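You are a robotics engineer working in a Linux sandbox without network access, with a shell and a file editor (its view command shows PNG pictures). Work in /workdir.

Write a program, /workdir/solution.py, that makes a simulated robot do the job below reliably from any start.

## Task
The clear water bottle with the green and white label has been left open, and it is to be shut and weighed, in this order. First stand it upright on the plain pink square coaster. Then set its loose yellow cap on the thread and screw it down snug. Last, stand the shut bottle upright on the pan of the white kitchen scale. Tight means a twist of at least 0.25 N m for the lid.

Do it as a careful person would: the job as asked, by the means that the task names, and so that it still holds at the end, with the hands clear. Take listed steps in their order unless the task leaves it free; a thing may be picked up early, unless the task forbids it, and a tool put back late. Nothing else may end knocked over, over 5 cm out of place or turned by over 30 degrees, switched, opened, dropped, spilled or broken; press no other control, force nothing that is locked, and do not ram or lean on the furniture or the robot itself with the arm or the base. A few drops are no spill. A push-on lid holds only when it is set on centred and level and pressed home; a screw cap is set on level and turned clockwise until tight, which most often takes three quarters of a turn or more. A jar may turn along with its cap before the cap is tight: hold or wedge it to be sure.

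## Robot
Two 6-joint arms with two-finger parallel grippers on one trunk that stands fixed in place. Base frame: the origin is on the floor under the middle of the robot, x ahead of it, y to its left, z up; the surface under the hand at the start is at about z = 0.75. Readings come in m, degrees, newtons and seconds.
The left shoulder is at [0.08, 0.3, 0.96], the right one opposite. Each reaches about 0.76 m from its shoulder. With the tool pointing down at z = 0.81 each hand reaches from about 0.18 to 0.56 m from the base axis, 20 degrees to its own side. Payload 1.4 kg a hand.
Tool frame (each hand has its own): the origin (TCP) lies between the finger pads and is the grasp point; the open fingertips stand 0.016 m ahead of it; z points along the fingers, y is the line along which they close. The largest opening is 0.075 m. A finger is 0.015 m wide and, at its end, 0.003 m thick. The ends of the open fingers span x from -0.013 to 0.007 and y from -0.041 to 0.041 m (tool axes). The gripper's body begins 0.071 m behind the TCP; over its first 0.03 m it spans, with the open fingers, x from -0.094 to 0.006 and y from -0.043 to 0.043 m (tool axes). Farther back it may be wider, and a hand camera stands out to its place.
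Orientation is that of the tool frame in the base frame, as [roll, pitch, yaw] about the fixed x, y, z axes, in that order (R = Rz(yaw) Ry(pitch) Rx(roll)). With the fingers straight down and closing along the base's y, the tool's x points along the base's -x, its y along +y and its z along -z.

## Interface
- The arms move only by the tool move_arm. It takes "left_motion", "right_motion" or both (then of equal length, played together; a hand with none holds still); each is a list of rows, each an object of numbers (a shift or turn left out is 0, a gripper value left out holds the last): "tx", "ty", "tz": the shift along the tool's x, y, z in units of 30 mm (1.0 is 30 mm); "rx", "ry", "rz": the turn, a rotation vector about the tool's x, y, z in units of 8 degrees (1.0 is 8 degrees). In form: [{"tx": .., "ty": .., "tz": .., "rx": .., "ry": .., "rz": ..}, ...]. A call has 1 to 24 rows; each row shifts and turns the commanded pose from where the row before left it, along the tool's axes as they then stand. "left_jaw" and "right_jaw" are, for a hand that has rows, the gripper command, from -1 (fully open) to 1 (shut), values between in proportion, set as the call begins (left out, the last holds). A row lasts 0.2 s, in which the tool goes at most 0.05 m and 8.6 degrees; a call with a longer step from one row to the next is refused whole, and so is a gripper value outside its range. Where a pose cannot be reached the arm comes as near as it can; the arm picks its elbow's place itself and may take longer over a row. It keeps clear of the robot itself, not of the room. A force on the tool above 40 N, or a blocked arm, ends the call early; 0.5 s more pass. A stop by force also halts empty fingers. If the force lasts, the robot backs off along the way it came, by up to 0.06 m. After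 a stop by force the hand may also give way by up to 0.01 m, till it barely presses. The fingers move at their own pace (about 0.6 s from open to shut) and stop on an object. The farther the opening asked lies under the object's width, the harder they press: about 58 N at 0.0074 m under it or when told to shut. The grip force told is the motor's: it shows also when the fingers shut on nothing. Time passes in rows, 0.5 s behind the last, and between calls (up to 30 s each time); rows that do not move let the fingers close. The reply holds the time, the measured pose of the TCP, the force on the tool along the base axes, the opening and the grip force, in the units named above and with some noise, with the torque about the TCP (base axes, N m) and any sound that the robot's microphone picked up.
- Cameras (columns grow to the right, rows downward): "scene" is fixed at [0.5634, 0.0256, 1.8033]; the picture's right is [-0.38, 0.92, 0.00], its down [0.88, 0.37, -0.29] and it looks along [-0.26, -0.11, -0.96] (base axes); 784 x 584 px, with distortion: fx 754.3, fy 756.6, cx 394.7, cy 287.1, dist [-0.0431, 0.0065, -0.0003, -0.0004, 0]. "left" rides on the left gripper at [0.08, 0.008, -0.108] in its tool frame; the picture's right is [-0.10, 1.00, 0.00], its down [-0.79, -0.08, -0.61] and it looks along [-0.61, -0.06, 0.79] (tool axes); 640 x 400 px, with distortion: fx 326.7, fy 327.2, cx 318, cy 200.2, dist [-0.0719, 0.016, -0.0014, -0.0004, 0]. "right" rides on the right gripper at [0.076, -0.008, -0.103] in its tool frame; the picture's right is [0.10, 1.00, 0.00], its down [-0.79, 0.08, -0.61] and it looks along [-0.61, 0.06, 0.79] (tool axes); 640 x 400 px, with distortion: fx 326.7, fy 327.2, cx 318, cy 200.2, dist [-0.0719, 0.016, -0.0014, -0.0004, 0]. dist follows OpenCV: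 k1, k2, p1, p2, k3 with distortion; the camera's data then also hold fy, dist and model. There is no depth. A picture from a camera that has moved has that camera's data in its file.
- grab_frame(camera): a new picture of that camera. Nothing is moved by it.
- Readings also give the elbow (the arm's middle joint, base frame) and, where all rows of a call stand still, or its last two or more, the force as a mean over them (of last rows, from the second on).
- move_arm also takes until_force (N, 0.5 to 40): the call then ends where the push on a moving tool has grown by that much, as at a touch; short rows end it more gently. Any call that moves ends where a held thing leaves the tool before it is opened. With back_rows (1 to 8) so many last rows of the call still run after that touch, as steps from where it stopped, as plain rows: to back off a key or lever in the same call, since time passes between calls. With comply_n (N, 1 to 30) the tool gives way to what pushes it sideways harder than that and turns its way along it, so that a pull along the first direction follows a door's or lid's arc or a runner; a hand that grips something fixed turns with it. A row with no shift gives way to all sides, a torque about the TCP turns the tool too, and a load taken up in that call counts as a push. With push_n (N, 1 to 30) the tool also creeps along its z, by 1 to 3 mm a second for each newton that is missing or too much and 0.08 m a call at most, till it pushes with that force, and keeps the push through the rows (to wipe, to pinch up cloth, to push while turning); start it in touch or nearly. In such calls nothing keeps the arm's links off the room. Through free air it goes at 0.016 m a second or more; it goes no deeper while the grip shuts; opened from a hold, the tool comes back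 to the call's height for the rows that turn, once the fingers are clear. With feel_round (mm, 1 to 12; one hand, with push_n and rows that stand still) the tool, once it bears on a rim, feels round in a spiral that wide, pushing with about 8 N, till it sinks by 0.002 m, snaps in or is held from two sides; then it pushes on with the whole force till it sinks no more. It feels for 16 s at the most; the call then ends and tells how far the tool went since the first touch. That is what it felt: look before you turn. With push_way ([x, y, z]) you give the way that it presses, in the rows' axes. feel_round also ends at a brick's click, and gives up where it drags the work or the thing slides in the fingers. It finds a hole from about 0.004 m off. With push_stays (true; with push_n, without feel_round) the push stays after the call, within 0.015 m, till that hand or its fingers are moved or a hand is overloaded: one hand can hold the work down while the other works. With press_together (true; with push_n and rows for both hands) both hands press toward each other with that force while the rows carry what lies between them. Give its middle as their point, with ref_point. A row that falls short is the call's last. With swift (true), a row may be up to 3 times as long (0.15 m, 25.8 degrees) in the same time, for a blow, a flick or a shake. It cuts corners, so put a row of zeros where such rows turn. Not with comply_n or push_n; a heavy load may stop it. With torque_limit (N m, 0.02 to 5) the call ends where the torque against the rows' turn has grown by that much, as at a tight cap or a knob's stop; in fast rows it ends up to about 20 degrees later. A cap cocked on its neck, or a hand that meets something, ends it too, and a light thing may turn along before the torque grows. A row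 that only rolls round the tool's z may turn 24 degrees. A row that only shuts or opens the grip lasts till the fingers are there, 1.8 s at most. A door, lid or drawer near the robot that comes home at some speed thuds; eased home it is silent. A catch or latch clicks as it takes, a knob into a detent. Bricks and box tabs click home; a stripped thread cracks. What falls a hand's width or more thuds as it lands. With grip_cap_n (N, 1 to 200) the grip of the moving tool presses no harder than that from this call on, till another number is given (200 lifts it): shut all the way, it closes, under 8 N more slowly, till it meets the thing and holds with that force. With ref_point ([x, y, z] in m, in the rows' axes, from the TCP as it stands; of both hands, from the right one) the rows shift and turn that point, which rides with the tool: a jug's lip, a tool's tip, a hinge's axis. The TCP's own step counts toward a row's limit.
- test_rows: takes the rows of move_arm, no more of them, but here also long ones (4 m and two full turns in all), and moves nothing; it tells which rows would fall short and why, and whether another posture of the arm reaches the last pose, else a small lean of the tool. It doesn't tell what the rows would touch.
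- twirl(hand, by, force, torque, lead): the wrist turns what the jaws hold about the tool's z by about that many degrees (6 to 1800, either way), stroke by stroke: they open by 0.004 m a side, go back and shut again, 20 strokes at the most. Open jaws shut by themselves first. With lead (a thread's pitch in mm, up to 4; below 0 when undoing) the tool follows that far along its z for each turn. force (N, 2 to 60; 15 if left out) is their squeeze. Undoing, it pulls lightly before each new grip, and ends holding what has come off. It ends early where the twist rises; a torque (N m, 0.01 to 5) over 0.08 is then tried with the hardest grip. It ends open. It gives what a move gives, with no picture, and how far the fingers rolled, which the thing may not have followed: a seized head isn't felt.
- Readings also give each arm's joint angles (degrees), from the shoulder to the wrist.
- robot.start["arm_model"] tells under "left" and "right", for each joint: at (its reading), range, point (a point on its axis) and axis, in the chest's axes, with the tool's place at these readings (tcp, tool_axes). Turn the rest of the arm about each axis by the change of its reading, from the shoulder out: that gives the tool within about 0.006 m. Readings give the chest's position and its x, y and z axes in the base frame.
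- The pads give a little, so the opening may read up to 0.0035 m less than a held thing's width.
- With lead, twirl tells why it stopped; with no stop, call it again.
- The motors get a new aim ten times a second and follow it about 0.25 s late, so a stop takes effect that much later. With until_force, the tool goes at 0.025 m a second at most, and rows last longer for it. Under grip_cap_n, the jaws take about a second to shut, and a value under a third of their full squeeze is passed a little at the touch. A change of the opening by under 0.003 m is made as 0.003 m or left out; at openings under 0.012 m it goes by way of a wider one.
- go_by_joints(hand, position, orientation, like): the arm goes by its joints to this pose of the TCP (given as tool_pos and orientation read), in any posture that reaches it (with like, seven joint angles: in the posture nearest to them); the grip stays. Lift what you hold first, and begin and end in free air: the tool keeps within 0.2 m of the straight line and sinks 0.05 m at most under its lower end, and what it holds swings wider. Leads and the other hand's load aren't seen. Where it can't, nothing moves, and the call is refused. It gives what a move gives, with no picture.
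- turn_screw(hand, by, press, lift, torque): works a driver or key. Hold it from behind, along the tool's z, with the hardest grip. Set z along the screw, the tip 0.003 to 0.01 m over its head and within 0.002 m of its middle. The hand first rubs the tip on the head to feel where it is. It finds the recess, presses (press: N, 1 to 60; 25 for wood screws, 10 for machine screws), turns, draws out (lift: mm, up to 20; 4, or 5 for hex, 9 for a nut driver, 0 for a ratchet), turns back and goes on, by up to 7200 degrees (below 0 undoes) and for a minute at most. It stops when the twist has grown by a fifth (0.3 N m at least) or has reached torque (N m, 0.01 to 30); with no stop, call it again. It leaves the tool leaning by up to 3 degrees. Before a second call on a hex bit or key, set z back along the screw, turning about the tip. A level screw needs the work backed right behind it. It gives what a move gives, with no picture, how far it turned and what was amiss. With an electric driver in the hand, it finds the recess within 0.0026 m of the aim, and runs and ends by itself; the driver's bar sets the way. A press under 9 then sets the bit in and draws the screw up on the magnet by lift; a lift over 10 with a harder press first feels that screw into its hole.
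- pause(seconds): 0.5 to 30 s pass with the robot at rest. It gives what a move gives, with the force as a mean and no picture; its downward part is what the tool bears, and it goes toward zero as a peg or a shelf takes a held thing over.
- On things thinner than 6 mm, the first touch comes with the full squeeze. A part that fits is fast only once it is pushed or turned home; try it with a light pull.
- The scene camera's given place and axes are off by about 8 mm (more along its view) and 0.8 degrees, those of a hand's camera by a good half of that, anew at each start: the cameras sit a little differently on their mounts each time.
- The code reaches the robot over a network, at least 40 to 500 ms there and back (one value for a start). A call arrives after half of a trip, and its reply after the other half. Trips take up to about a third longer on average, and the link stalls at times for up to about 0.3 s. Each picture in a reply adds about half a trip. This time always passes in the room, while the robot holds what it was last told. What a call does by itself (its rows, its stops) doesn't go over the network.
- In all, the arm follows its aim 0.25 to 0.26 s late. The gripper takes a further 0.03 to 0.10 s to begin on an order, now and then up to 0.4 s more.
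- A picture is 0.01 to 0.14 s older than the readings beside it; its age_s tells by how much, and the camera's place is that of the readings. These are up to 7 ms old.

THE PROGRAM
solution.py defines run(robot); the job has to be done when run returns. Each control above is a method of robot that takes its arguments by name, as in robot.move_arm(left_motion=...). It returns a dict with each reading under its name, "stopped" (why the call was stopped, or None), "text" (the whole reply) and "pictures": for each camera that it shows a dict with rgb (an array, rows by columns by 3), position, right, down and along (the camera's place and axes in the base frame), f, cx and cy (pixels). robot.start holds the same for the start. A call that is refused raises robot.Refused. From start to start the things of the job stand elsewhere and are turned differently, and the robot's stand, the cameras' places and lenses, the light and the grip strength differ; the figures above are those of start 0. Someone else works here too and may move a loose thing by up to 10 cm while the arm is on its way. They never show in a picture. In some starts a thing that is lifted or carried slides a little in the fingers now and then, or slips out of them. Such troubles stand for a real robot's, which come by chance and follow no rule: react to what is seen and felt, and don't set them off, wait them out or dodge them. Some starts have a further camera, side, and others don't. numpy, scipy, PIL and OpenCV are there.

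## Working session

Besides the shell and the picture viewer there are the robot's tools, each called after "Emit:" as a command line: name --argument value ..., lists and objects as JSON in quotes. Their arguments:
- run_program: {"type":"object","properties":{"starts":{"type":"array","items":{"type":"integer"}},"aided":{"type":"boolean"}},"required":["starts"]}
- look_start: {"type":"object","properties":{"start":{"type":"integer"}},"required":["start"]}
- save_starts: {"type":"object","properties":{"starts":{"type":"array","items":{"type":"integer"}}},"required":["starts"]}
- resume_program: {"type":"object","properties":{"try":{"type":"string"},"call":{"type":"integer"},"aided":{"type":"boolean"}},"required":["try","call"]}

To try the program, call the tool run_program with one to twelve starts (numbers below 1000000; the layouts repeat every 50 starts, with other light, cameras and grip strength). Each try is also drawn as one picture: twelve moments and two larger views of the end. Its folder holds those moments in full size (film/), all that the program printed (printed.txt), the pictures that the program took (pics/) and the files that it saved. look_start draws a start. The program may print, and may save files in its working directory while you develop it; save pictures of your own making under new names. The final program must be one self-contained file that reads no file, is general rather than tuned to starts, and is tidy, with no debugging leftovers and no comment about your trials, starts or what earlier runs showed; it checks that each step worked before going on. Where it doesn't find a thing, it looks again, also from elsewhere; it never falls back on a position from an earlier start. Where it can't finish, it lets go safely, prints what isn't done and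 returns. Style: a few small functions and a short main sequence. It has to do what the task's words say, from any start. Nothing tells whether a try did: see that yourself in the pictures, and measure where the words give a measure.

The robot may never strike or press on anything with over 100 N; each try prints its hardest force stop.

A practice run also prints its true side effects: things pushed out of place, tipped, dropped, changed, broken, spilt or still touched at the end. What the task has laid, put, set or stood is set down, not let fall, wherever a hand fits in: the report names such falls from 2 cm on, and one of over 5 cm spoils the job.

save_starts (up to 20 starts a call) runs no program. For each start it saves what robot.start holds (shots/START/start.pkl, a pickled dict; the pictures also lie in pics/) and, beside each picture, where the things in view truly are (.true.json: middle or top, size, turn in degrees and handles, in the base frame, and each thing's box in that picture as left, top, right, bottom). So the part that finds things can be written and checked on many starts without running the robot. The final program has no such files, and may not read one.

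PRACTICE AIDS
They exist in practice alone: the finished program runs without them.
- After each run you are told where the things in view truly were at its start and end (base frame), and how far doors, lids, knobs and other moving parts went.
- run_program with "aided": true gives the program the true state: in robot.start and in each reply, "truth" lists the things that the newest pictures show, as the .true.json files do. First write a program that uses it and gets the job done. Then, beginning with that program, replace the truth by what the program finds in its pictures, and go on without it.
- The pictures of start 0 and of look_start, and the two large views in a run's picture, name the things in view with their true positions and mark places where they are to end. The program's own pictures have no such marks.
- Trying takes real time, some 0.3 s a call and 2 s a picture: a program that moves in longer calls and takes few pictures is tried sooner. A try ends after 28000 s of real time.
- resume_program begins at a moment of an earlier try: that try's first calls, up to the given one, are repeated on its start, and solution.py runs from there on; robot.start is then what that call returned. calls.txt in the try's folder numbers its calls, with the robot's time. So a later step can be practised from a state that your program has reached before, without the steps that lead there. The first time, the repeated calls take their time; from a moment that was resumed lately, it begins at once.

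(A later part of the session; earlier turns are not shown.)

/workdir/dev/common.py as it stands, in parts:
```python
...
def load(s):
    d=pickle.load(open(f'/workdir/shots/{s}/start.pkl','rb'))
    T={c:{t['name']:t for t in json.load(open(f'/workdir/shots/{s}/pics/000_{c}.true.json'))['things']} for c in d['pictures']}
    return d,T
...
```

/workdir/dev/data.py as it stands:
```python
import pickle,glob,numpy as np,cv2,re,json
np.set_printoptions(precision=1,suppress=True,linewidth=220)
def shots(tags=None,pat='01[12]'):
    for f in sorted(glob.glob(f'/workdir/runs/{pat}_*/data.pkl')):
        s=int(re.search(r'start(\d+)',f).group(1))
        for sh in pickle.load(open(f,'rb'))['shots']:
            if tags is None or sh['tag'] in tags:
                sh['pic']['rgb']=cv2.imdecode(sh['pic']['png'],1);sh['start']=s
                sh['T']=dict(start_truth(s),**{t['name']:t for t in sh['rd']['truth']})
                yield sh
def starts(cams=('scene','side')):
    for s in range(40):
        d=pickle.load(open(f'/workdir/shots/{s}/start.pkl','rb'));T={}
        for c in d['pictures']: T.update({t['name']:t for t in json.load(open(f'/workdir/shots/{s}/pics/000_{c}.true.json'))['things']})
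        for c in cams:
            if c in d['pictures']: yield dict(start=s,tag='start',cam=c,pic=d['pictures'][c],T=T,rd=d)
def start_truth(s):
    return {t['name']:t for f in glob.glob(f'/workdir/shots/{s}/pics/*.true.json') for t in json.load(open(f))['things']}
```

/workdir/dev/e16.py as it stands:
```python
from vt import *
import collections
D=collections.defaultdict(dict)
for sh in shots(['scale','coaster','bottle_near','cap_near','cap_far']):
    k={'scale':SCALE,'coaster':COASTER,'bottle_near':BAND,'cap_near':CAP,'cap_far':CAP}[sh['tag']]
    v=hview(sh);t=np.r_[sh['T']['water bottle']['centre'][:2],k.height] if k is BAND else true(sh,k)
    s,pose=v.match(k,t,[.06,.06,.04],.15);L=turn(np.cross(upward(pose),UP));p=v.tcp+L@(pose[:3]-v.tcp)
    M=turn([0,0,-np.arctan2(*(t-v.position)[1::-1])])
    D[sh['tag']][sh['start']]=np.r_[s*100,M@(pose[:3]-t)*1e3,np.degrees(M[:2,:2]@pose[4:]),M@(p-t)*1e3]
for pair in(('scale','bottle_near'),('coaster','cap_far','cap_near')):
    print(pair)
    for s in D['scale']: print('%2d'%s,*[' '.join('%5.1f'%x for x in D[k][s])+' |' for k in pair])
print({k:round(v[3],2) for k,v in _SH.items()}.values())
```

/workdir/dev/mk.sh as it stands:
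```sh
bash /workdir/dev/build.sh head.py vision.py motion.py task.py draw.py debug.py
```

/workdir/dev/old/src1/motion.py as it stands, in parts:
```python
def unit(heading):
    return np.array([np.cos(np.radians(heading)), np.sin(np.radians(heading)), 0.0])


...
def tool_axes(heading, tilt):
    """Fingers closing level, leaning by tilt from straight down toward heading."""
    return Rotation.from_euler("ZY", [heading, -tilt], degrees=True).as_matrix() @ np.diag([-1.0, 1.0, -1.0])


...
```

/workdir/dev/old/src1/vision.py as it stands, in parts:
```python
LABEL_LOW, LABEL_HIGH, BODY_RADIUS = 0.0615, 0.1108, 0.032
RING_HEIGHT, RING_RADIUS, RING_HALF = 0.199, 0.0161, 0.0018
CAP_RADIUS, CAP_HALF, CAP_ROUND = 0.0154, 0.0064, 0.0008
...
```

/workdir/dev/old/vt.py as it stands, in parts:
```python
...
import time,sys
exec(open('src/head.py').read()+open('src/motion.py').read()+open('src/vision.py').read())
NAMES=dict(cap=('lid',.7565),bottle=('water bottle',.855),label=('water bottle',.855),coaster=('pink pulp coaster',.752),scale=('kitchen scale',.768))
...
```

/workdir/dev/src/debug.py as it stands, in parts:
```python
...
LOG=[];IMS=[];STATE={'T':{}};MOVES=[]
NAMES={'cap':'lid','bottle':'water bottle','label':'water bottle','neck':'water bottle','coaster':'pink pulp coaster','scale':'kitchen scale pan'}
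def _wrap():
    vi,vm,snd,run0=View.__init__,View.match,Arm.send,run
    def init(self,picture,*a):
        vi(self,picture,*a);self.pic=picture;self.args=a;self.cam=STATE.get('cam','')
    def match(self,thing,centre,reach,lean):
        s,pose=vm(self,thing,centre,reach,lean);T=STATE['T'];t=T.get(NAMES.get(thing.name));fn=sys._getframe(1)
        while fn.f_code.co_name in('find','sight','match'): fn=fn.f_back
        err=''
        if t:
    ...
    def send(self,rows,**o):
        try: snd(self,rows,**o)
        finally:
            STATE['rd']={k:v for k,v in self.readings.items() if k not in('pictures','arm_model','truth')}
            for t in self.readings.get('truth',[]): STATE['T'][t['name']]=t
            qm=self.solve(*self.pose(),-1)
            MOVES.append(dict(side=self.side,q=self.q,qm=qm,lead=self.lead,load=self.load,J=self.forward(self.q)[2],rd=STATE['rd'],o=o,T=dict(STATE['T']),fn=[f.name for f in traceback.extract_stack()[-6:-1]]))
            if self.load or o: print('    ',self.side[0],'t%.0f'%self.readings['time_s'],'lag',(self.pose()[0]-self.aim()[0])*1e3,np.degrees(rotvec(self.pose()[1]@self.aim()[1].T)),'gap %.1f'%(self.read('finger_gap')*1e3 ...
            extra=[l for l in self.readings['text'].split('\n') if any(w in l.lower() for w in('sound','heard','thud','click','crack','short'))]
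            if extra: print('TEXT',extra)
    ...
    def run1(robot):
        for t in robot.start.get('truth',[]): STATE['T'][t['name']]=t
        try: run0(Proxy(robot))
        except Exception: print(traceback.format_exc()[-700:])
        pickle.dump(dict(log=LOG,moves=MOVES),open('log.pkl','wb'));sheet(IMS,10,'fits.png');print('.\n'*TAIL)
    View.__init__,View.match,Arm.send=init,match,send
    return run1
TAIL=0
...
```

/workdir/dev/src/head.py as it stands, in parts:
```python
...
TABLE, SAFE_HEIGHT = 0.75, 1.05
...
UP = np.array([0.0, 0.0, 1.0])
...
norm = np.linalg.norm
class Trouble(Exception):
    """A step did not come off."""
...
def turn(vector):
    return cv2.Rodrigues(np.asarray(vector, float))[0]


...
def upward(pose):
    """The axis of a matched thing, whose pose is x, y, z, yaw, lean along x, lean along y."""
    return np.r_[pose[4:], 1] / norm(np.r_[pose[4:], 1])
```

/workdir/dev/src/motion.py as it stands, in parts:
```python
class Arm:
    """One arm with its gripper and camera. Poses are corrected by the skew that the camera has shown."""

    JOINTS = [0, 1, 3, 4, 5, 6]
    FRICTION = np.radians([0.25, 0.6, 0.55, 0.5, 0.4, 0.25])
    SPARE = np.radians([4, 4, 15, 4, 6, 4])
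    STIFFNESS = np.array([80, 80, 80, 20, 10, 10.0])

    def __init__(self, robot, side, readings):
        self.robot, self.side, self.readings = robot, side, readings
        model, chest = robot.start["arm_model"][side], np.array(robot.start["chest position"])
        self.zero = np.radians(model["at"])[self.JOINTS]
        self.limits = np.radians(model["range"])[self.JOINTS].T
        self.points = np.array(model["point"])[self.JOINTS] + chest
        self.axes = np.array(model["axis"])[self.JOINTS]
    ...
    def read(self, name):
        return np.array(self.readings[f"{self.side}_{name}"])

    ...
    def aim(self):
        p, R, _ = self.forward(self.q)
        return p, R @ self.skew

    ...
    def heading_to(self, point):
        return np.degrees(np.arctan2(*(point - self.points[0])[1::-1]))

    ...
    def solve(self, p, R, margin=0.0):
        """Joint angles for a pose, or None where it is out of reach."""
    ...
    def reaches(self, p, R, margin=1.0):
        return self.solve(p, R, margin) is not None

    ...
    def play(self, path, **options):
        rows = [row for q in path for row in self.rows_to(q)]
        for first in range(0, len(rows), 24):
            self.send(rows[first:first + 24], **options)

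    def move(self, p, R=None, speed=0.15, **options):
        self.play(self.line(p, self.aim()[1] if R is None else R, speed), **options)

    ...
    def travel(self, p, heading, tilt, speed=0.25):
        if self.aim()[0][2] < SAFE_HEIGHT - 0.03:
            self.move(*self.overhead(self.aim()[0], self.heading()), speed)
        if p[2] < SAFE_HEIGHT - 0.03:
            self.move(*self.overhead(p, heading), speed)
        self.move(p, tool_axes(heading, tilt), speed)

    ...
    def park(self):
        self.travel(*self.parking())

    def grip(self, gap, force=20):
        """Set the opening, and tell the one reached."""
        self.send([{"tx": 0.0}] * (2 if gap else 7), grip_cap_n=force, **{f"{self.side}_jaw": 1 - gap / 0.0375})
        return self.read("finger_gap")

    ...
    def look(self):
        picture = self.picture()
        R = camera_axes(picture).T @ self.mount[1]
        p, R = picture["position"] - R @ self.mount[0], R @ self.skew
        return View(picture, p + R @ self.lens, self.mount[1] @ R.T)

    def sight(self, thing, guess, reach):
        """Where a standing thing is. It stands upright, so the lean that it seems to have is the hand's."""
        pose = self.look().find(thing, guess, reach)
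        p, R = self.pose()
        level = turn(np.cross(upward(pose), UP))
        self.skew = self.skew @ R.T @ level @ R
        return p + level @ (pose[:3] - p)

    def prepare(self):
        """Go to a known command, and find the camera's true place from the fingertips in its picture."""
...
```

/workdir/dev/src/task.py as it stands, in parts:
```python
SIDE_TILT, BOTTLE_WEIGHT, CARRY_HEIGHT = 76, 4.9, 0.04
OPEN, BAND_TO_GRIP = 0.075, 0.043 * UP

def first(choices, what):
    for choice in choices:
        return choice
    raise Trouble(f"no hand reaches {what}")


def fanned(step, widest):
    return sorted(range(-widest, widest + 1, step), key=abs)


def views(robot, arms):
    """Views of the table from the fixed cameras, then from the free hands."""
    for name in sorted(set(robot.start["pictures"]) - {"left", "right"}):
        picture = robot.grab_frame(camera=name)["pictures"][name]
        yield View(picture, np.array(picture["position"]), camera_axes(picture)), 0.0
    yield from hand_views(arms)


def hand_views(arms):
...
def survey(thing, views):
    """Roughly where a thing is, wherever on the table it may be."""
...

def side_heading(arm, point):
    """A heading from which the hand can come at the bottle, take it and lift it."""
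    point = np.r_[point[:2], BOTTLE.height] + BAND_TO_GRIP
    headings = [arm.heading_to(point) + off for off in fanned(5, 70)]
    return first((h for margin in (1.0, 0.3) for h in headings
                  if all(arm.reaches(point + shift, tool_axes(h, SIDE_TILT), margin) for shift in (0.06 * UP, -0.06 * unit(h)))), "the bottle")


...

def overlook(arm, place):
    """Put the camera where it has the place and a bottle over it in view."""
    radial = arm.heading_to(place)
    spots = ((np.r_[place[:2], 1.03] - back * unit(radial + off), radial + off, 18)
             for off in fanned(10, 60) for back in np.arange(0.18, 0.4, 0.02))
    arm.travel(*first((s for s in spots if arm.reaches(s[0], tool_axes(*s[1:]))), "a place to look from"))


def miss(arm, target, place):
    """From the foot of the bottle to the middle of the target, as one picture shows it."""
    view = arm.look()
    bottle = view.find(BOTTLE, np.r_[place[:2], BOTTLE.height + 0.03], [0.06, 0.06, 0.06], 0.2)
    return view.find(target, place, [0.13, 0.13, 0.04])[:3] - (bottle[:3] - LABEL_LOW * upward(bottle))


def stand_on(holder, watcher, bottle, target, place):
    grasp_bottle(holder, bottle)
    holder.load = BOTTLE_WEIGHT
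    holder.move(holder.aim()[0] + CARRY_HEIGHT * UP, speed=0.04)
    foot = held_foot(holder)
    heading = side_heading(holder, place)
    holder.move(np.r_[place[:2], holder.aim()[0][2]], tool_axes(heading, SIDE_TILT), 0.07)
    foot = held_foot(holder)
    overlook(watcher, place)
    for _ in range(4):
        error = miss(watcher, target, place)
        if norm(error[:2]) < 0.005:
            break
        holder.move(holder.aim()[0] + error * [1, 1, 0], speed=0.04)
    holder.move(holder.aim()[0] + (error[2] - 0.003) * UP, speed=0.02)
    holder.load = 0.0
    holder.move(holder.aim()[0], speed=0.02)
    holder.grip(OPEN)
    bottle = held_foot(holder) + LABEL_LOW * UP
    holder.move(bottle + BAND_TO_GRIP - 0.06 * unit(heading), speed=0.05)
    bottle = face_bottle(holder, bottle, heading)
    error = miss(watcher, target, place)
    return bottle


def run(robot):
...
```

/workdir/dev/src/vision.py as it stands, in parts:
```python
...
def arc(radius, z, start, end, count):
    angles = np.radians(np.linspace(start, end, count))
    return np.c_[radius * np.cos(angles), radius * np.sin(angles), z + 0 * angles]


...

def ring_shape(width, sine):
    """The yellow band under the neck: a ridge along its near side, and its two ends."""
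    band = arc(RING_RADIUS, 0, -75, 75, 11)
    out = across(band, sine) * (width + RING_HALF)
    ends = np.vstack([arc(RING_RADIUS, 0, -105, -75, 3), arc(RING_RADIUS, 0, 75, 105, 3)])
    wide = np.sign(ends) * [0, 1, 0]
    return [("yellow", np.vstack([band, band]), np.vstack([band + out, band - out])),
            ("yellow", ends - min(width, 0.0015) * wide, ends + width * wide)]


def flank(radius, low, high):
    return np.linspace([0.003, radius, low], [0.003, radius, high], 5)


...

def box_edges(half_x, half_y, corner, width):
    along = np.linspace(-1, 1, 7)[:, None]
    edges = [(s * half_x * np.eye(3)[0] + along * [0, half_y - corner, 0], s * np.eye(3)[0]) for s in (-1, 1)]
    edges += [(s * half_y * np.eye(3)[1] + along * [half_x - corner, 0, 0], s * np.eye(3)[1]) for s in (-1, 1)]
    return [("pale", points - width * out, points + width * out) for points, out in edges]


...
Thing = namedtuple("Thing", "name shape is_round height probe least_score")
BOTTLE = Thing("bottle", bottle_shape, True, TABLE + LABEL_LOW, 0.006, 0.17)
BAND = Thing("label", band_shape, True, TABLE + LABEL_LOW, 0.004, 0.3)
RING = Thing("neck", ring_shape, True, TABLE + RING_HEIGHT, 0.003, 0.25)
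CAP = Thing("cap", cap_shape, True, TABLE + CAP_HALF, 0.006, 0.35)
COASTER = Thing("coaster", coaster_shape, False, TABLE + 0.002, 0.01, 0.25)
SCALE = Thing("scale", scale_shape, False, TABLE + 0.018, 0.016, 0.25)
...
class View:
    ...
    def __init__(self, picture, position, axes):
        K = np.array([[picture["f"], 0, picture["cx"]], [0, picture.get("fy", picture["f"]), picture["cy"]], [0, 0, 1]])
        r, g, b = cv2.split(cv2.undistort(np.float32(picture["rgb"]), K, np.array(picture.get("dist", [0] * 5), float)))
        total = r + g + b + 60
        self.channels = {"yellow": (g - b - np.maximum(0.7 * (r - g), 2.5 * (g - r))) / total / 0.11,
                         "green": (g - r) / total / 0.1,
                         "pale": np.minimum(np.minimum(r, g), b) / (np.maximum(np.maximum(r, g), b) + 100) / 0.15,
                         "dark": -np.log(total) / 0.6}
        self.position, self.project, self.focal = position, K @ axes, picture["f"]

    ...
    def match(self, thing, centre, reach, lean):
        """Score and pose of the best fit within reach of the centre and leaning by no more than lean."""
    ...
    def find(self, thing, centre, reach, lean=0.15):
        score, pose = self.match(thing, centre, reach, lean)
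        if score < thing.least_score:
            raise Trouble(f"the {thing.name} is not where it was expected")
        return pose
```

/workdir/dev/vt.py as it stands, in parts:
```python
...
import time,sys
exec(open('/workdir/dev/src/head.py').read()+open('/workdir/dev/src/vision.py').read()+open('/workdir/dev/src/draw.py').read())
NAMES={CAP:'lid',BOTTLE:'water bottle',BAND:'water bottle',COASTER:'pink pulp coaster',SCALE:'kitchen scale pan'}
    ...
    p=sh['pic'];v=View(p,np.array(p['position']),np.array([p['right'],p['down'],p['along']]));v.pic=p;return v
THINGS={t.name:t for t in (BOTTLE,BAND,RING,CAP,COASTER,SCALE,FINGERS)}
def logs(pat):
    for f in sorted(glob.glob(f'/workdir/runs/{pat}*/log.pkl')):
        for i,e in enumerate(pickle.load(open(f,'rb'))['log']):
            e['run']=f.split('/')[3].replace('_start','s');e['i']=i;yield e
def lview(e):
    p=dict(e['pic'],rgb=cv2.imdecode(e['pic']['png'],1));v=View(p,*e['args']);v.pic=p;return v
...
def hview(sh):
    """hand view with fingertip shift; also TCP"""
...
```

View /tmp/m.png

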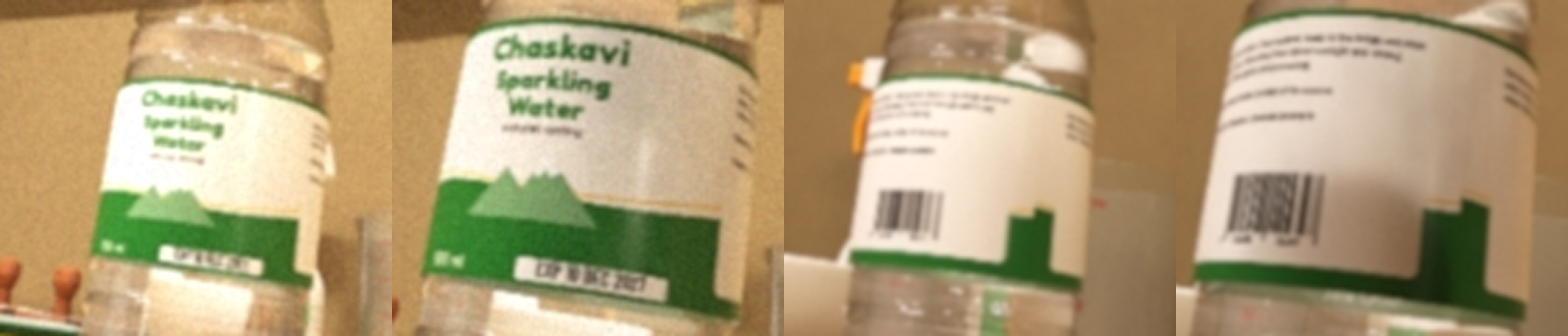

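```bash
cd /workdir/dev
python3 - <<'EOF'
s=open('src/vision.py').read()
a=s.index('def flank');b=s.index('def box_edges')
s=s[:a]+'''def flanks(width, low, high):
    """Probes inside and outside both sides of the bottle's body."""
    side = lambda radius: np.linspace([0.003, radius, low], [0.003, radius, high], 5)
    return [np.vstack([side(radius), side(-radius)]) for radius in (BODY_RADIUS - width, BODY_RADIUS + width)]


def label_shape(width, sine):
    """The green band at the foot of the label and the line at its top, which show even in the hand's shadow."""
    edge, line = arc(BODY_RADIUS, 0, -70, 70, 12), arc(BODY_RADIUS, LABEL_HIGH - LABEL_LOW, -70, 70, 12)
    beside = (max(width, 0.002) + 0.001) * UP
    return [("green", edge + min(width, 0.003) * UP, edge - width * UP), ("green", *flanks(width, 0.0015, 0.004)),
            ("ink", np.vstack([line, line]), np.vstack([line - beside, line + beside]))]


def bottle_shape(width, sine):
    """The label with its white sides and the ring under the neck, about the label's foot."""
    rise = (RING_HEIGHT - LABEL_LOW) * UP
    ring = [(channel, inner + rise, outer + rise) for channel, inner, outer in ring_shape(width, sine)]
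    return label_shape(width, sine) + [("pale", *flanks(width, 0.025, 0.044))] + ring


'''+s[b:]
s=s.replace('BAND = Thing("label", band_shape','LABEL = Thing("label", label_shape')
s=s.replace('''"dark": -np.log(total) / 0.6}''','''"dark": -np.log(total) / 0.6}
        self.channels["ink"] = self.channels["green"] + self.channels["dark"]''')
open('src/vision.py','w').write(s)
for f in('vt.py','src/task.py','e16.py'):
    s=open(f).read().replace('BAND_TO_GRIP','LABEL_TO_GRIP').replace('BAND','LABEL');open(f,'w').write(s)
EOF
cat > e17.py <<'EOF'
from vt import *
for sh in shots(['bottle_near']):
    v=hview(sh);t=np.r_[sh['T']['water bottle']['centre'][:2],LABEL.height];M=turn([0,0,-np.arctan2(*(t-v.position)[1::-1])]);o=[]
    for k in (BOTTLE,LABEL,LABEL):
        s,pose=v.match(k,t+.01*UP,[.035,.035,.035],.15);o+=[np.r_[s*100,M@(pose[:3]-t)*1e3,np.degrees(M[:2,:2]@pose[4:])]]
    print(sh['start'],*o)
for e in logs('015'):
    if e['thing'] in('label','bottle'):
        s,p=lview(e).match(THINGS[e['thing']],e['centre'],e['reach'],e['lean']);print(e['i'],e['thing'],'%.2f %.2f'%(e['score'],s),(p[:3]-e['pose'][:3])*1e3,np.degrees(p[4:]))
EOF
python3 e17.py
```

```text
0 [39.   2.8  5.2 16.2 -2.2  2.8] [68.9  6.9  5.3 18.5 -6.3  3.3] [69.9  6.   5.4 18.  -5.6  3. ]
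1 [32.4 -3.8  9.5 23.4 -3.3 -3. ] [55.5  6.7  9.9 29.9 -7.6  3.1] [54.3  7.   9.9 30.  -7.7  3. ]
13 [31.3  3.7  8.7 15.3 -3.5 -1.5] [52.7 14.3 10.6 21.1 -6.2  5.7] [52.8 14.4 10.5 21.1 -6.1  5.6]
16 [42.5  1.9  0.2 -2.1  0.5 -3.2] [63.2  4.4  0.3 -0.6 -2.6 -3.4] [63.2  4.4  0.3 -0.6 -2.7 -3.4]
19 [24.5  7.5 14.7 31.5 -6.3 -0.6] [55.8  9.1 14.9 32.5 -7.6  0.1] [55.5  9.1 15.  32.5 -7.7  0.1]
2 [44.7  4.7 -0.6  0.6 -0.3  2.8] [68.9  8.1 -0.4  2.3 -3.4  2.7] [69.   8.3 -0.4  2.4 -3.5  2.7]
22 [30.6 -1.4 12.  18.1 -2.6 -5.3] [69.   0.9 12.3 19.4 -5.1 -5.1] [68.9  0.8 12.3 19.3 -5.  -5.1]
25 [40.4 -1.1  4.4 11.7 -2.3 -1.8] [70.8  1.2  4.4 12.9 -4.2 -1.6] [70.9  1.1  4.4 13.  -4.3 -1.5]
27 [42.1  4.6  1.1 -0.6  0.2 -1.5] [62.9  5.4  1.  -0.2 -0.7 -1.6] [63.1  5.5  1.1 -0.1 -0.8 -1.6]
3 [39.   1.7  4.8  5.1 -0.5 -2. ] [54.6 14.6  6.1 11.3 -4.9  6.3] [54.3 14.6  6.1 11.3 -4.9  6.4]
32 [41.8 -0.1  1.8 17.5 -3.4  3.2] [69.6  3.6  1.8 19.5 -6.1  3.2] [69.4  4.   1.8 19.8 -6.6  3.1]
37 [35.9  5.1  4.7 15.4 -3.4  1.2] [66.7  7.3  3.9 16.8 -6.   1.3] [67.7  7.7  3.8 16.9 -6.   1.4]
6 [37.6 -0.5  4.2 16.9 -2.4  1.8] [57.1 11.2  4.5 23.2 -5.7  8. ] [57.8 11.2  4.5 23.1 -5.7  7.8]
8 [33.8  2.2 10.2 21.5 -3.6 -0.8] [66.5  4.  10.3 22.7 -5.7 -0.1] [66.2  4.1 10.2 22.7 -6.  -0.2]
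3 bottle 0.33 0.39 [ 3.   1.7 -1.8] [0.2 1.2]
4 bottle 0.48 0.55 [1.4 1.2 0.1] [-4.9 -0.8]
5 label 0.67 0.69 [1.9 1.3 0.6] [-3.2 -0.5]
6 label 0.63 0.66 [1.7 1.  0. ] [-1.8  0.3]
7 label 0.68 0.65 [ 1.9  1.5 -0.1] [-1.8  0.1]
8 label 0.69 0.68 [ 0.7  0.5 -0.2] [-0.3  1. ]
9 label 0.64 0.65 [0.8 1.1 0.1] [-0.5  0.4]
10 bottle 0.22 0.22 [-0.4 -0.4  0.2] [11.5 -2.9]
12 bottle 0.20 0.20 [-0.3 -0.4 -2.6] [10.8 -3.5]
14 bottle 0.19 0.20 [ 2.1 -2.6 -3.1] [ 7.7 -0.7]
16 bottle 0.19 0.19 [-0.6  0.7  0.5] [11.4 -3.4]
18 label 0.64 0.64 [0.7 1.1 0.7] [-1.  -0.7]
19 bottle 0.29 0.32 [0.2 0.2 0.1] [-2.  -2.1]
20 bottle 0.23 0.30 [ 1.6 -0.4 -0.7] [1.2 1.6]
23 bottle 0.42 0.44 [0.2 0.  0. ] [ 3.1 -0.2]
24 label 0.70 0.63 [-4.9 -3.   0.3] [-4.1 -1.3]
25 label 0.63 0.65 [-0.6 -0.1  0.1] [-2.   0.8]
26 label 0.61 0.63 [0.9 1.3 0.2] [-2.5 -0.4]
27 label 0.60 0.62 [-1.1 -0.2 -0.2] [-1.2  1.9]
28 label 0.69 0.65 [-2.2  1.9 -1.3] [2. 2.]
29 bottle 0.10 0.12 [ 17.4 -64.2  39.8] [ -8.1 -10. ]
```

```bash
cd /workdir/dev
cat > e18.py <<'EOF'
from vt import *
np.set_printoptions(precision=2)
K=np.array([80, 80, 80, 20, 10, 10.0])
for f in sorted(glob.glob(f'/workdir/runs/{sys.argv[1]}*/log.pkl')):
  for m in pickle.load(open(f,'rb'))['moves']:
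    if m['side']=='right' and m['qm'] is not None and (m['load'] or len(sys.argv)>2): print(m['load'],np.degrees(m['qm']-m['q']),'ff',np.degrees(m['load']*m['J'][2]/K),'lead',np.degrees(m['lead']))
EOF
python3 e18.py 015 a
```

```text
0.0 [ 0.22  0.43 -0.39  0.26  0.38  0.26] ff [ 0. -0. -0. -0. -0.  0.] lead [ 0.25  0.6  -0.55 -0.5   0.4   0.25]
0.0 [-0.27 -0.34  0.43 -0.57 -0.02 -0.15] ff [ 0. -0. -0. -0. -0.  0.] lead [ 0.17  0.6  -0.55 -0.5   0.4   0.25]
0.0 [ 0.   -0.18  0.53 -0.34  0.54  0.11] ff [ 0. -0. -0. -0. -0.  0.] lead [ 0.17  0.6   0.55 -0.5   0.4   0.25]
0.0 [-0.2   0.05  0.22  0.03  0.23 -0.18] ff [ 0. -0. -0. -0.  0. -0.] lead [-0.25  0.6   0.42 -0.5   0.4  -0.25]
0.0 [-0.07  0.37 -0.05 -0.69 -0.06 -0.07] ff [ 0. -0. -0. -0.  0. -0.] lead [-0.25  0.6  -0.55  0.5  -0.4  -0.25]
0.0 [-0.03  0.07  0.04 -0.48  0.08 -0.04] ff [ 0. -0. -0. -0.  0. -0.] lead [-0.25  0.6  -0.55  0.5  -0.4  -0.25]
0.0 [-0.14  0.16 -0.17  0.23 -0.11 -0.17] ff [ 0. -0. -0. -0.  0. -0.] lead [-0.25  0.6  -0.55  0.5  -0.4  -0.25]
4.9 [-0.22  0.15 -0.23  1.8  -0.25 -0.29] ff [ 0.   -1.81 -1.36 -3.2   0.01 -0.04] lead [-0.25 -0.6  -0.55  0.5  -0.4  -0.25]
4.9 [-0.   -0.14  0.18  1.4   0.32  0.02] ff [ 0.   -1.71 -1.32 -3.2   0.04 -0.04] lead [ 0.25 -0.55  0.46 -0.46  0.4   0.25]
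4.9 [-0.03 -0.55  0.16  1.8  -0.09 -0.24] ff [ 0.   -1.74 -1.33 -3.18  0.11 -0.04] lead [ 0.25  0.6  -0.55  0.5   0.4   0.25]
4.9 [-0.05 -0.15 -0.29  2.05 -0.22 -0.23] ff [ 0.   -1.73 -1.33 -3.19  0.1  -0.04] lead [-0.25 -0.6   0.55 -0.5  -0.4  -0.16]
4.9 [-0.14 -0.2  -0.23  2.07 -0.03 -0.01] ff [ 0.   -1.73 -1.33 -3.19  0.08 -0.04] lead [-0.25 -0.49  0.41 -0.5  -0.4  -0.25]
4.9 [-0.17 -0.04  0.09  1.59 -0.06  0.01] ff [ 0.   -1.73 -1.28 -3.19  0.08 -0.04] lead [-0.25  0.6   0.55 -0.5  -0.4  -0.25]
0.0 [ 0.12  0.94  0.62  2.2  -0.06  0.09] ff [ 0. -0. -0. -0.  0. -0.] lead [-0.25  0.6   0.55 -0.5  -0.4  -0.25]
0.0 [-0.04  0.93  0.62 -0.29 -0.24  0.09] ff [ 0. -0. -0. -0.  0. -0.] lead [-0.25  0.6   0.55 -0.5  -0.4  -0.25]
0.0 [ 0.03 -0.17  0.25  0.33  0.24 -0.13] ff [ 0. -0. -0. -0.  0. -0.] lead [ 0.25 -0.6   0.55 -0.5   0.4   0.25]
0.0 [-0.29 -0.01  0.23 -0.32 -0.84 -0.25] ff [ 0. -0. -0. -0.  0. -0.] lead [ 0.21 -0.6  -0.55  0.5  -0.4   0.25]
0.0 [-0.22 -0.04 -0.05  0.65 -0.21 -0.03] ff [ 0. -0. -0. -0.  0. -0.] lead [ 0.25  0.6  -0.55  0.5   0.4   0.25]
0.0 [-0.2   0.25 -0.24  0.    0.04 -0.15] ff [ 0. -0. -0. -0.  0.  0.] lead [-0.25  0.6  -0.55 -0.5  -0.01 -0.25]
0.0 [-0.13  0.18 -0.02 -0.29 -0.29 -0.17] ff [ 0. -0. -0. -0.  0.  0.] lead [-0.25  0.6  -0.55  0.5  -0.4  -0.25]
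0.0 [-0.04  0.16  0.14 -0.41 -0.2  -0.08] ff [ 0. -0. -0. -0.  0.  0.] lead [-0.25  0.6  -0.55  0.5  -0.4  -0.25]
0.0 [-0.08  0.3   0.13 -0.56 -0.43 -0.13] ff [ 0. -0. -0. -0.  0.  0.] lead [-0.25  0.6  -0.55  0.5  -0.4  -0.25]
4.9 [-0.28  0.19  0.07  1.4  -0.47 -0.28] ff [ 0.   -1.67 -1.3  -3.07  0.29  0.  ] lead [-0.25 -0.6  -0.55  0.5  -0.4  -0.25]
4.9 [ 0.57 -0.01  0.54  0.81 -0.2  -0.09] ff [ 0.   -1.26 -1.06 -2.3   1.01  0.  ] lead [-0.25  0.6  -0.55  0.5   0.4   0.25]
4.9 [-0.07  0.07 -0.    1.36  0.08 -0.17] ff [ 0.   -1.26 -1.06 -2.3   1.01  0.  ] lead [-0.25  0.6  -0.55  0.5   0.4   0.25]
```

```bash
cd /workdir/dev
sed -i 's/STIFFNESS = np.array(\[80, 80, 80, 20, 10, 10.0\])/STIFFNESS = np.array([80, 80, 80, 12.5, 11, 11])/' src/motion.py
python3 - <<'EOF'
s=open('src/task.py').read()
a=s.index('def side_heading')
s=s[:a]+'''def overlook(arm, place):
    """Put the camera where it has the place, and a bottle on it, in view."""
    radial = arm.heading_to(place)
    spots = ((np.r_[place[:2], 1.03] - back * unit(radial + off), radial + off, tilt)
             for back in np.arange(0.18, 0.45, 0.03) for off in fanned(15, 60) for tilt in (15, 22, 29))
    arm.travel(*first((s for s in spots if arm.reaches(s[0], tool_axes(*s[1:]))), "a place to look from"))


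def inspect(arm, thing, place):
    overlook(arm, place)
    return np.r_[arm.look().find(thing, place, [0.13, 0.13, 0.04], 0.1)[:2], thing.height]


def side_heading(arm, point):
    """A heading from which the hand can come at the bottle, take it and lift it."""
    point = np.r_[point[:2], BOTTLE.height] + LABEL_TO_GRIP
    headings = [arm.heading_to(point) + off for off in fanned(5, 70)]
    return first((h for margin in (1.0, 0.3) for h in headings
                  if all(arm.reaches(point + shift, tool_axes(h, SIDE_TILT), margin) for shift in (0.06 * UP, -0.06 * unit(h)))), "the bottle")


def face_bottle(arm, bottle, heading):
    """Stand off from the bottle with all of it in view, and tell where it is."""
    p = np.r_[bottle[:2], 0.92] - 0.1 * unit(heading)
    if norm(arm.aim()[0] - p) > 0.12:
        arm.travel(p, heading, 52)
    else:
        arm.move(p, tool_axes(heading, 52))
    return arm.sight(BOTTLE, bottle, [0.11, 0.11, 0.04])


def grasp_bottle(arm, bottle):
    heading = side_heading(arm, bottle)
    bottle = face_bottle(arm, bottle, heading)
    arm.move(bottle + LABEL_TO_GRIP - 0.06 * unit(heading), tool_axes(heading, SIDE_TILT), 0.1)
    bottle = arm.sight(BOTTLE, bottle, 0.03)
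    for back in (0.03, 0.0):
        arm.move(bottle + LABEL_TO_GRIP - back * unit(heading), tool_axes(heading, SIDE_TILT), 0.06)
        bottle = arm.look().find(LABEL, bottle, 0.015, 0.02)[:3]
    if not 0.055 < arm.grip(0.0, 25) < 0.068:
        raise Trouble("the fingers missed the bottle")
    return bottle


def label_in_hand(arm):
    return arm.look().find(LABEL, arm.pose()[0] - LABEL_TO_GRIP, [0.015, 0.015, 0.04], 0.1)[:3]


def set_down(arm, drop):
    """Lower the bottle, then stop bearing its weight till the hand sinks no more."""
    arm.move(arm.aim()[0] - drop * UP, speed=0.025)
    arm.load = 0.0
    for _ in range(4):
        p = arm.pose()[0]
        arm.move(p)
        if p[2] - arm.pose()[0][2] < 0.004:
            return


def release_bottle(arm):
    arm.grip(OPEN)
    bottle = label_in_hand(arm)
    arm.move(bottle + LABEL_TO_GRIP - 0.06 * unit(arm.heading()), speed=0.05)
    arm.move(arm.aim()[0] + 0.05 * UP - 0.04 * unit(arm.heading()), tool_axes(arm.heading(), 52))
    return bottle


def stand_on(holder, watcher, bottle, target, place):
    place = inspect(holder, target, place)
    for attempt in range(3):
        bottle = grasp_bottle(holder, bottle)
        floor = bottle[2] + (target.height - TABLE) * (attempt == 0)
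        holder.load = BOTTLE_WEIGHT
        holder.move(holder.aim()[0] + CARRY_HEIGHT * UP, speed=0.04)
        label = label_in_hand(holder)
        holder.move(np.r_[place[:2], holder.aim()[0][2]], tool_axes(side_heading(holder, place), SIDE_TILT), 0.07)
        seen = inspect(watcher, target, place)
        watcher.park()
        label = label_in_hand(holder)
        set_down(holder, label[2] - floor + 0.003)
        bottle = release_bottle(holder)
        overlook(holder, bottle)
        foot = holder.sight(BOTTLE, bottle, 0.05) - LABEL_LOW * UP
        miss = (holder.look().find(target, foot, [0.12, 0.12, 0.003], 0.0)[:3] - foot) * [1, 1, 0]
        print("MISS", miss * 1e3)
        if norm(miss) < 0.012:
            return bottle
        place = bottle + miss
    raise Trouble(f"the bottle is not on the {target.name}")


CAP_HOVER, CAP_SEATED = 0.0245, 0.014


def hand_at_cap(cap, heading, tilt, depth):
    """The pose in which the lowest corners of the fingertips lie this deep under the cap's middle."""
    R = tool_axes(heading, tilt)
    return cap - 0.002 * unit(heading) - depth * UP - R @ [0.007, 0, 0.016], R


def plan_strokes(arm, neck, limit):
    """The tilt, and the first and last heading, of the longest stroke in reach."""
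    plans = []
    for tilt in (30, 35, 40, 45):
        headings = [h for h in arm.heading_to(neck) + np.arange(-45, 46, 5) if h < limit
                    and all(arm.reaches(*hand_at_cap(neck + rise * UP, h, tilt, 0.0), 0.5) for rise in (0.01, 0.05))]
        if headings:
            plans.append((min(np.ptp(headings), 75), -tilt, max(headings)))
    span, tilt, start = first(sorted(plans, reverse=True), "the neck")
    return -tilt, start, start - span


def pick_cap(arm, cap, bottle, tilt):
    radial = arm.heading_to(cap)
    heading = first((radial + off for off in fanned(10, 60) if arm.reaches(*hand_at_cap(cap, radial + off, tilt, 0.0))
                     and min(norm((cap + s * unit(radial + off) - bottle)[:2]) for s in np.linspace(-0.25, 0.03, 15)) > 0.088), "the cap")
    arm.travel(cap + 0.11 * UP - 0.04 * unit(heading), heading, 25)
    cap = arm.look().find(CAP, cap, [0.12, 0.12, 0.025], 0.05)[:3]
    arm.grip(0.06)
    for rise in (0.025, 0.008):
        arm.move(*hand_at_cap(cap + rise * UP, heading, tilt, 0.0045), 0.06)
        cap = arm.look().find(CAP, cap, 0.02, 0.1)[:3]
    arm.move(*hand_at_cap(cap, heading, tilt, 0.0045), 0.03)
    if not 0.026 < arm.grip(0.0, 25) < 0.035:
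        raise Trouble("the fingers missed the cap")
    arm.move(arm.aim()[0] + 0.03 * UP, speed=0.04)


def cap_in_hand(arm, view):
    p, R = arm.pose()
    return view.find(CAP, p + R @ [0.002, 0, 0.013], 0.012, 0.2)


def cap_to_neck(arm, watcher, bottle, neck):
    """From the held cap to the ring on the neck. Each camera tells the part across its line of sight."""
    view = arm.look()
    cap, ring = cap_in_hand(arm, view), view.find(RING, neck, 0.02, 0.1)
    side = watcher.look()
    body = side.find(BOTTLE, bottle, 0.02, 0.05)
    height = cap[2] - ring[2]
    top = body[:3] + (RING_HEIGHT - LABEL_LOW + height) * upward(body)
    seen = side.find(CAP_SIDE, top + cap[:3] - ring[:3] - height * UP, 0.01, 0.0)
    ways = [np.cross(UP, p[:3] - v.position) for p, v in ((cap, view), (seen, side))]
    offsets = [ways[0] @ (ring[:3] - cap[:3]), ways[1] @ (top - seen[:3])]
    print("OFFSET left", turn([0, 0, -np.radians(arm.heading())]) @ (ring[:3] - cap[:3]) * 1e3, "both", turn([0, 0, -np.radians(arm.heading())])[:2, :2] @ np.linalg.solve(np.array(ways)[:, :2], offsets) * 1e3, "true", true_offset(arm))
    return np.r_[np.linalg.solve(np.array(ways)[:, :2], offsets), -height], ring[:3]


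def come_again(arm, p, R):
    """Come to a pose from above and from the side, so that every joint ends a move and friction acts alike each time."""
    arm.play(arm.line(p + 0.015 * UP + 0.01 * unit(arm.heading() + 90), R, 0.08))
    arm.move(p, R, 0.05)


def seat_cap(arm, watcher, bottle, neck, heading, tilt):
    p, R = hand_at_cap(neck + 0.045 * UP, heading, tilt, 0.0045)
    arm.travel(p, heading, tilt, 0.12)
    for _ in range(3):
        for _ in range(6):
            offset, neck = cap_to_neck(arm, watcher, bottle, neck)
            if norm(offset[:2]) < 0.0008 and abs(offset[2] + CAP_HOVER) < 0.002:
                break
            p = p + offset + CAP_HOVER * UP
            come_again(arm, p, R)
        arm.move(p - 0.014 * UP, R, 0.015)
        offset, neck = cap_to_neck(arm, watcher, bottle, neck)
        if -offset[2] < CAP_SEATED + 0.003:
            return
        come_again(arm, p, R)
    raise Trouble("the cap does not go onto the neck")


def swing(arm, pivot, angle, speed):
    """Turn the hand about the upright through the pivot."""
    p, R = arm.aim()
    spins = [turn(np.radians(a) * UP) for a in np.linspace(0, angle, int(abs(angle) / speed / 0.2) + 2)[1:]]
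    path = [arm.solve(pivot + spin @ (p - pivot), spin @ R) for spin in spins]
    arm.play([q for q in path if q is not None])


def screw_cap(arm, tilt, start, end):
    for stroke in range(6):
        cap = cap_in_hand(arm, arm.look())[:3] + arm.aim()[0] - arm.pose()[0]
        for _ in range(4):
            swing(arm, cap, (end - start) / 4, 25)
            arm.grip(0.0, 25, 2)
        arm.grip(0.055)
        swing(arm, cap, start - end, 40)
        for _ in range(3):
            cap = cap_in_hand(arm, arm.look())[:3]
            p, R = hand_at_cap(cap, start, tilt, 0.0035)
            print("REGRIP", (p - arm.pose()[0]) * 1e3)
            if norm(p - arm.pose()[0]) < 0.002:
                break
            come_again(arm, p, R)
        if stroke < 5:
            arm.grip(0.0, 25)


def run(robot):
    readings = dict(robot.start)
    left, right = Arm(robot, "left", readings), Arm(robot, "right", readings)
    left.prepare()
    right.prepare()
    coaster = survey(COASTER, views(robot, [left]))
    cap = survey(CAP, views(robot, [left]))
    scale = survey(SCALE, views(robot, [left]))
    bottle = survey(BOTTLE, hand_views([right, left]))
    bottle = stand_on(right, left, bottle, COASTER, coaster)

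    heading = side_heading(right, bottle)
    tilt, start, end = plan_strokes(left, np.r_[bottle[:2], RING.height], heading - 50)
    print("PLAN", heading, tilt, start, end)
    neck = face_bottle(left, bottle, start) + (RING_HEIGHT - LABEL_LOW) * UP
    pick_cap(left, cap, bottle, tilt)
    bottle = face_bottle(right, bottle, heading)
    seat_cap(left, right, bottle, neck, start, tilt)
    grasp_bottle(right, bottle)
    screw_cap(left, tilt, start, end)
    left.park()
    bottle = release_bottle(right)
    bottle = stand_on(right, left, bottle, SCALE, scale)
    right.park()
'''
open('src/task.py','w').write(s)
s=open('src/motion.py').read()
s=s.replace('def grip(self, gap, force=20):','def grip(self, gap, force=20, rows=None):').replace('(2 if gap else 7)','(rows or (2 if gap else 7))')
open('src/motion.py','w').write(s)
s=open('src/vision.py').read()
s=s.replace('COASTER = Thing(','CAP_SIDE = Thing("held cap", cap_side_shape, True, None, 0.003, 0.2)\nCOASTER = Thing(')
s=s.replace('def ring_shape','''def cap_side_shape(width, sine):
    """The lower edge and lower sides of the cap, which a finger does not hide."""
    edge = arc(CAP_RADIUS, -CAP_HALF, -80, 80, 12)
    sides = [np.linspace([0, s * CAP_RADIUS, -0.8 * CAP_HALF], [0, s * CAP_RADIUS, 0], 6) for s in (-1, 1)]
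    inset = min(width, 0.002)
    return [("yellow", edge + inset * UP, edge - width * UP)] + [("yellow", p - inset * np.sign(p) * [0, 1, 0], p + width * np.sign(p) * [0, 1, 0]) for p in sides]


def ring_shape''')
open('src/vision.py','w').write(s)
s=open('src/debug.py').read()
s=s.replace("NAMES={'cap':'lid',","NAMES={'cap':'lid','held cap':'lid',")
s=s.replace("def _wrap():",'''def true_offset(arm):
    T=STATE['T']
    if 'lid' in T and 'water bottle' in T: return turn([0,0,-np.radians(arm.heading())])@(np.array(T['water bottle']['centre'])+.0925*UP-T['lid']['centre'])*1e3,T['lid']['tilt'],T['water bottle']['tilt']
def _wrap():''')
s=s.replace("STATE['T'][n].get('tilt')) for","STATE['T'][n].get('tilt'),STATE['T'][n].get('yaw')) for")
s=s.replace("print('.\\n'*TAIL)","print('.'*TAIL)").replace("TAIL=0","TAIL=1600")
open('src/debug.py','w').write(s)
s=open('vt.py').read().replace('RING,CAP,','RING,CAP,CAP_SIDE,');open('vt.py','w').write(s)
EOF
bash mk.sh
```

```text
(no output)
```

Emit:
run_program --starts '[0]' --aided true

```text
start 0: the program ran to its end; ended at 104 s after 77 calls; force stops 0; side effects: none; picture: runs/016_start0/film.png
truly, at the start (base frame, m): water bottle middle [0.532, -0.047, 0.856], turned -176.0 degrees; pink pulp coaster middle [0.388, 0.084, 0.751], turned -73.0 degrees; kitchen scale pan top [0.448, -0.239, 0.768], turned -90.0 degrees; kitchen scale tare button middle [0.344, -0.294, 0.769], slid to -0.0 (shut 0.0, open 0.002); kitchen scale middle [0.43, -0.239, 0.759], turned -90.0 degrees; lid middle [0.43, 0.231, 0.756], turned -90.0 degrees; pink cards in an open sleeve middle [0.37, -0.45, 0.751], turned -90.0 degrees; sponge middle [0.6, 0.215, 0.766]; rough cream art board middle [0.605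, 0.36, 0.751], turned -88.0 degrees; blue wave gift box lid middle [0.59, -0.49, 0.779], turned -88.0 degrees; blue wave gift box middle [0.59, -0.49, 0.77], turned -88.0 degrees; blank art board middle [0.61, 0.51, 0.751], turned -92.0 degrees; rinsing bowl middle [0.78, 0.23, 0.784], turned -90.0 degrees; dish of rice paste middle [0.78, 0.39, 0.761], turned -90.0 degrees; blank art board middle [0.61, 0.66, 0.751], turned -87.0 degrees
truly, at the end (base frame, m): water bottle middle [0.386, 0.092, 0.858], turned -154.0 degrees; pink pulp coaster middle [0.388, 0.084, 0.751], turned -73.0 degrees; kitchen scale pan top [0.448, -0.239, 0.768], turned -90.0 degrees; lid middle [0.43, 0.231, 0.756], turned -90.0 degrees; sponge middle [0.6, 0.215, 0.766]; middle bench drawer middle [0.478, 0.351, 0.63], slid to 0.0 (shut 0.0, open 0.36); rough cream art board middle [0.605, 0.36, 0.751], turned -88.0 degrees; blank art board middle [0.61, 0.51, 0.751], turned -92.0 degrees; kitchen scale tare button middle [0.344, -0.294, 0.769], slid to -0.0 (shut 0.0, open 0.002); kitchen scale middle [0.43, -0.239, 0.759], turned -90.0 degrees; rinsing bowl middle [0.78, 0.23, 0.784], turned -90.0 degrees; dish of rice paste middle [0.78, 0.39, 0.761], turned -90.0 degrees
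truly, parts that move: kitchen scale tare button slides from 0 (shut) to 2 (open) mm: -0 at the start, -0 to -0 on the way, -0 at the end; right bench drawer slides from 0 (shut) to 360 (open) mm: 0 at the start, 0 to 0 on the way, 0 at the end; middle bench drawer slides from 0 (shut) to 360 (open) mm: 0 at the start, 0 to 0 on the way, 0 at the end
9] tilt 0
 28 le pick_cap cap 0.65 d[-14.8   7.1   5.9] lean[1.8 1.1] err[-1.6  2.   6.3] tilt 0
     l t95 lag [-2.8 -0.2 23. ] [ 0.1  3.1 -0. ] gap 60.0 tz -0.01 [('wat', 0.858, 0, -154.0), ('lid', 0.756, 0, -90.0)]
 29 le pick_cap cap 0.68 d[-0.   0.2 -3.1] lean[ 4.1 -1.7] err[-1.6  2.2  3.2] tilt 0
 30 le pick_cap cap 0.68 d[ 0.2 -0.7 -0.9] lean[ 3.  -0.9] err[-1.4  1.5  2.3] tilt 0
     l t104 lag [-11.4  -3.9  24.1] [-0.7  3.1 -0. ] gap 0.0 tz 0.01 [('wat', 0.858, 0, -154.0), ('lid', 0.756, 0, -90.0)]
Traceback (most recent call last):
  File "solution.py", line 712, in run1
    try: run0(Proxy(robot))
         ~~~~^^^^^^^^^^^^^^
  File "solution.py", line 641, in run
    pick_cap(left, cap, bottle, tilt)
    ~~~~~~~~^^^^^^^^^^^^^^^^^^^^^^^^^
  File "solution.py", line 551, in pick_cap
    raise Trouble("the fingers missed the cap")
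<run_path>.Trouble: the fingers missed the cap

................................................................................................................................................................................................................................................................................................................................................................................................................................................................................................................................................................................................................................................................................................................................................................................................................................................................................................................................................................................................................................................................................................................................................................................................................................................................................................................................................................................................................................................................................................................................................................................................................................................................
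```

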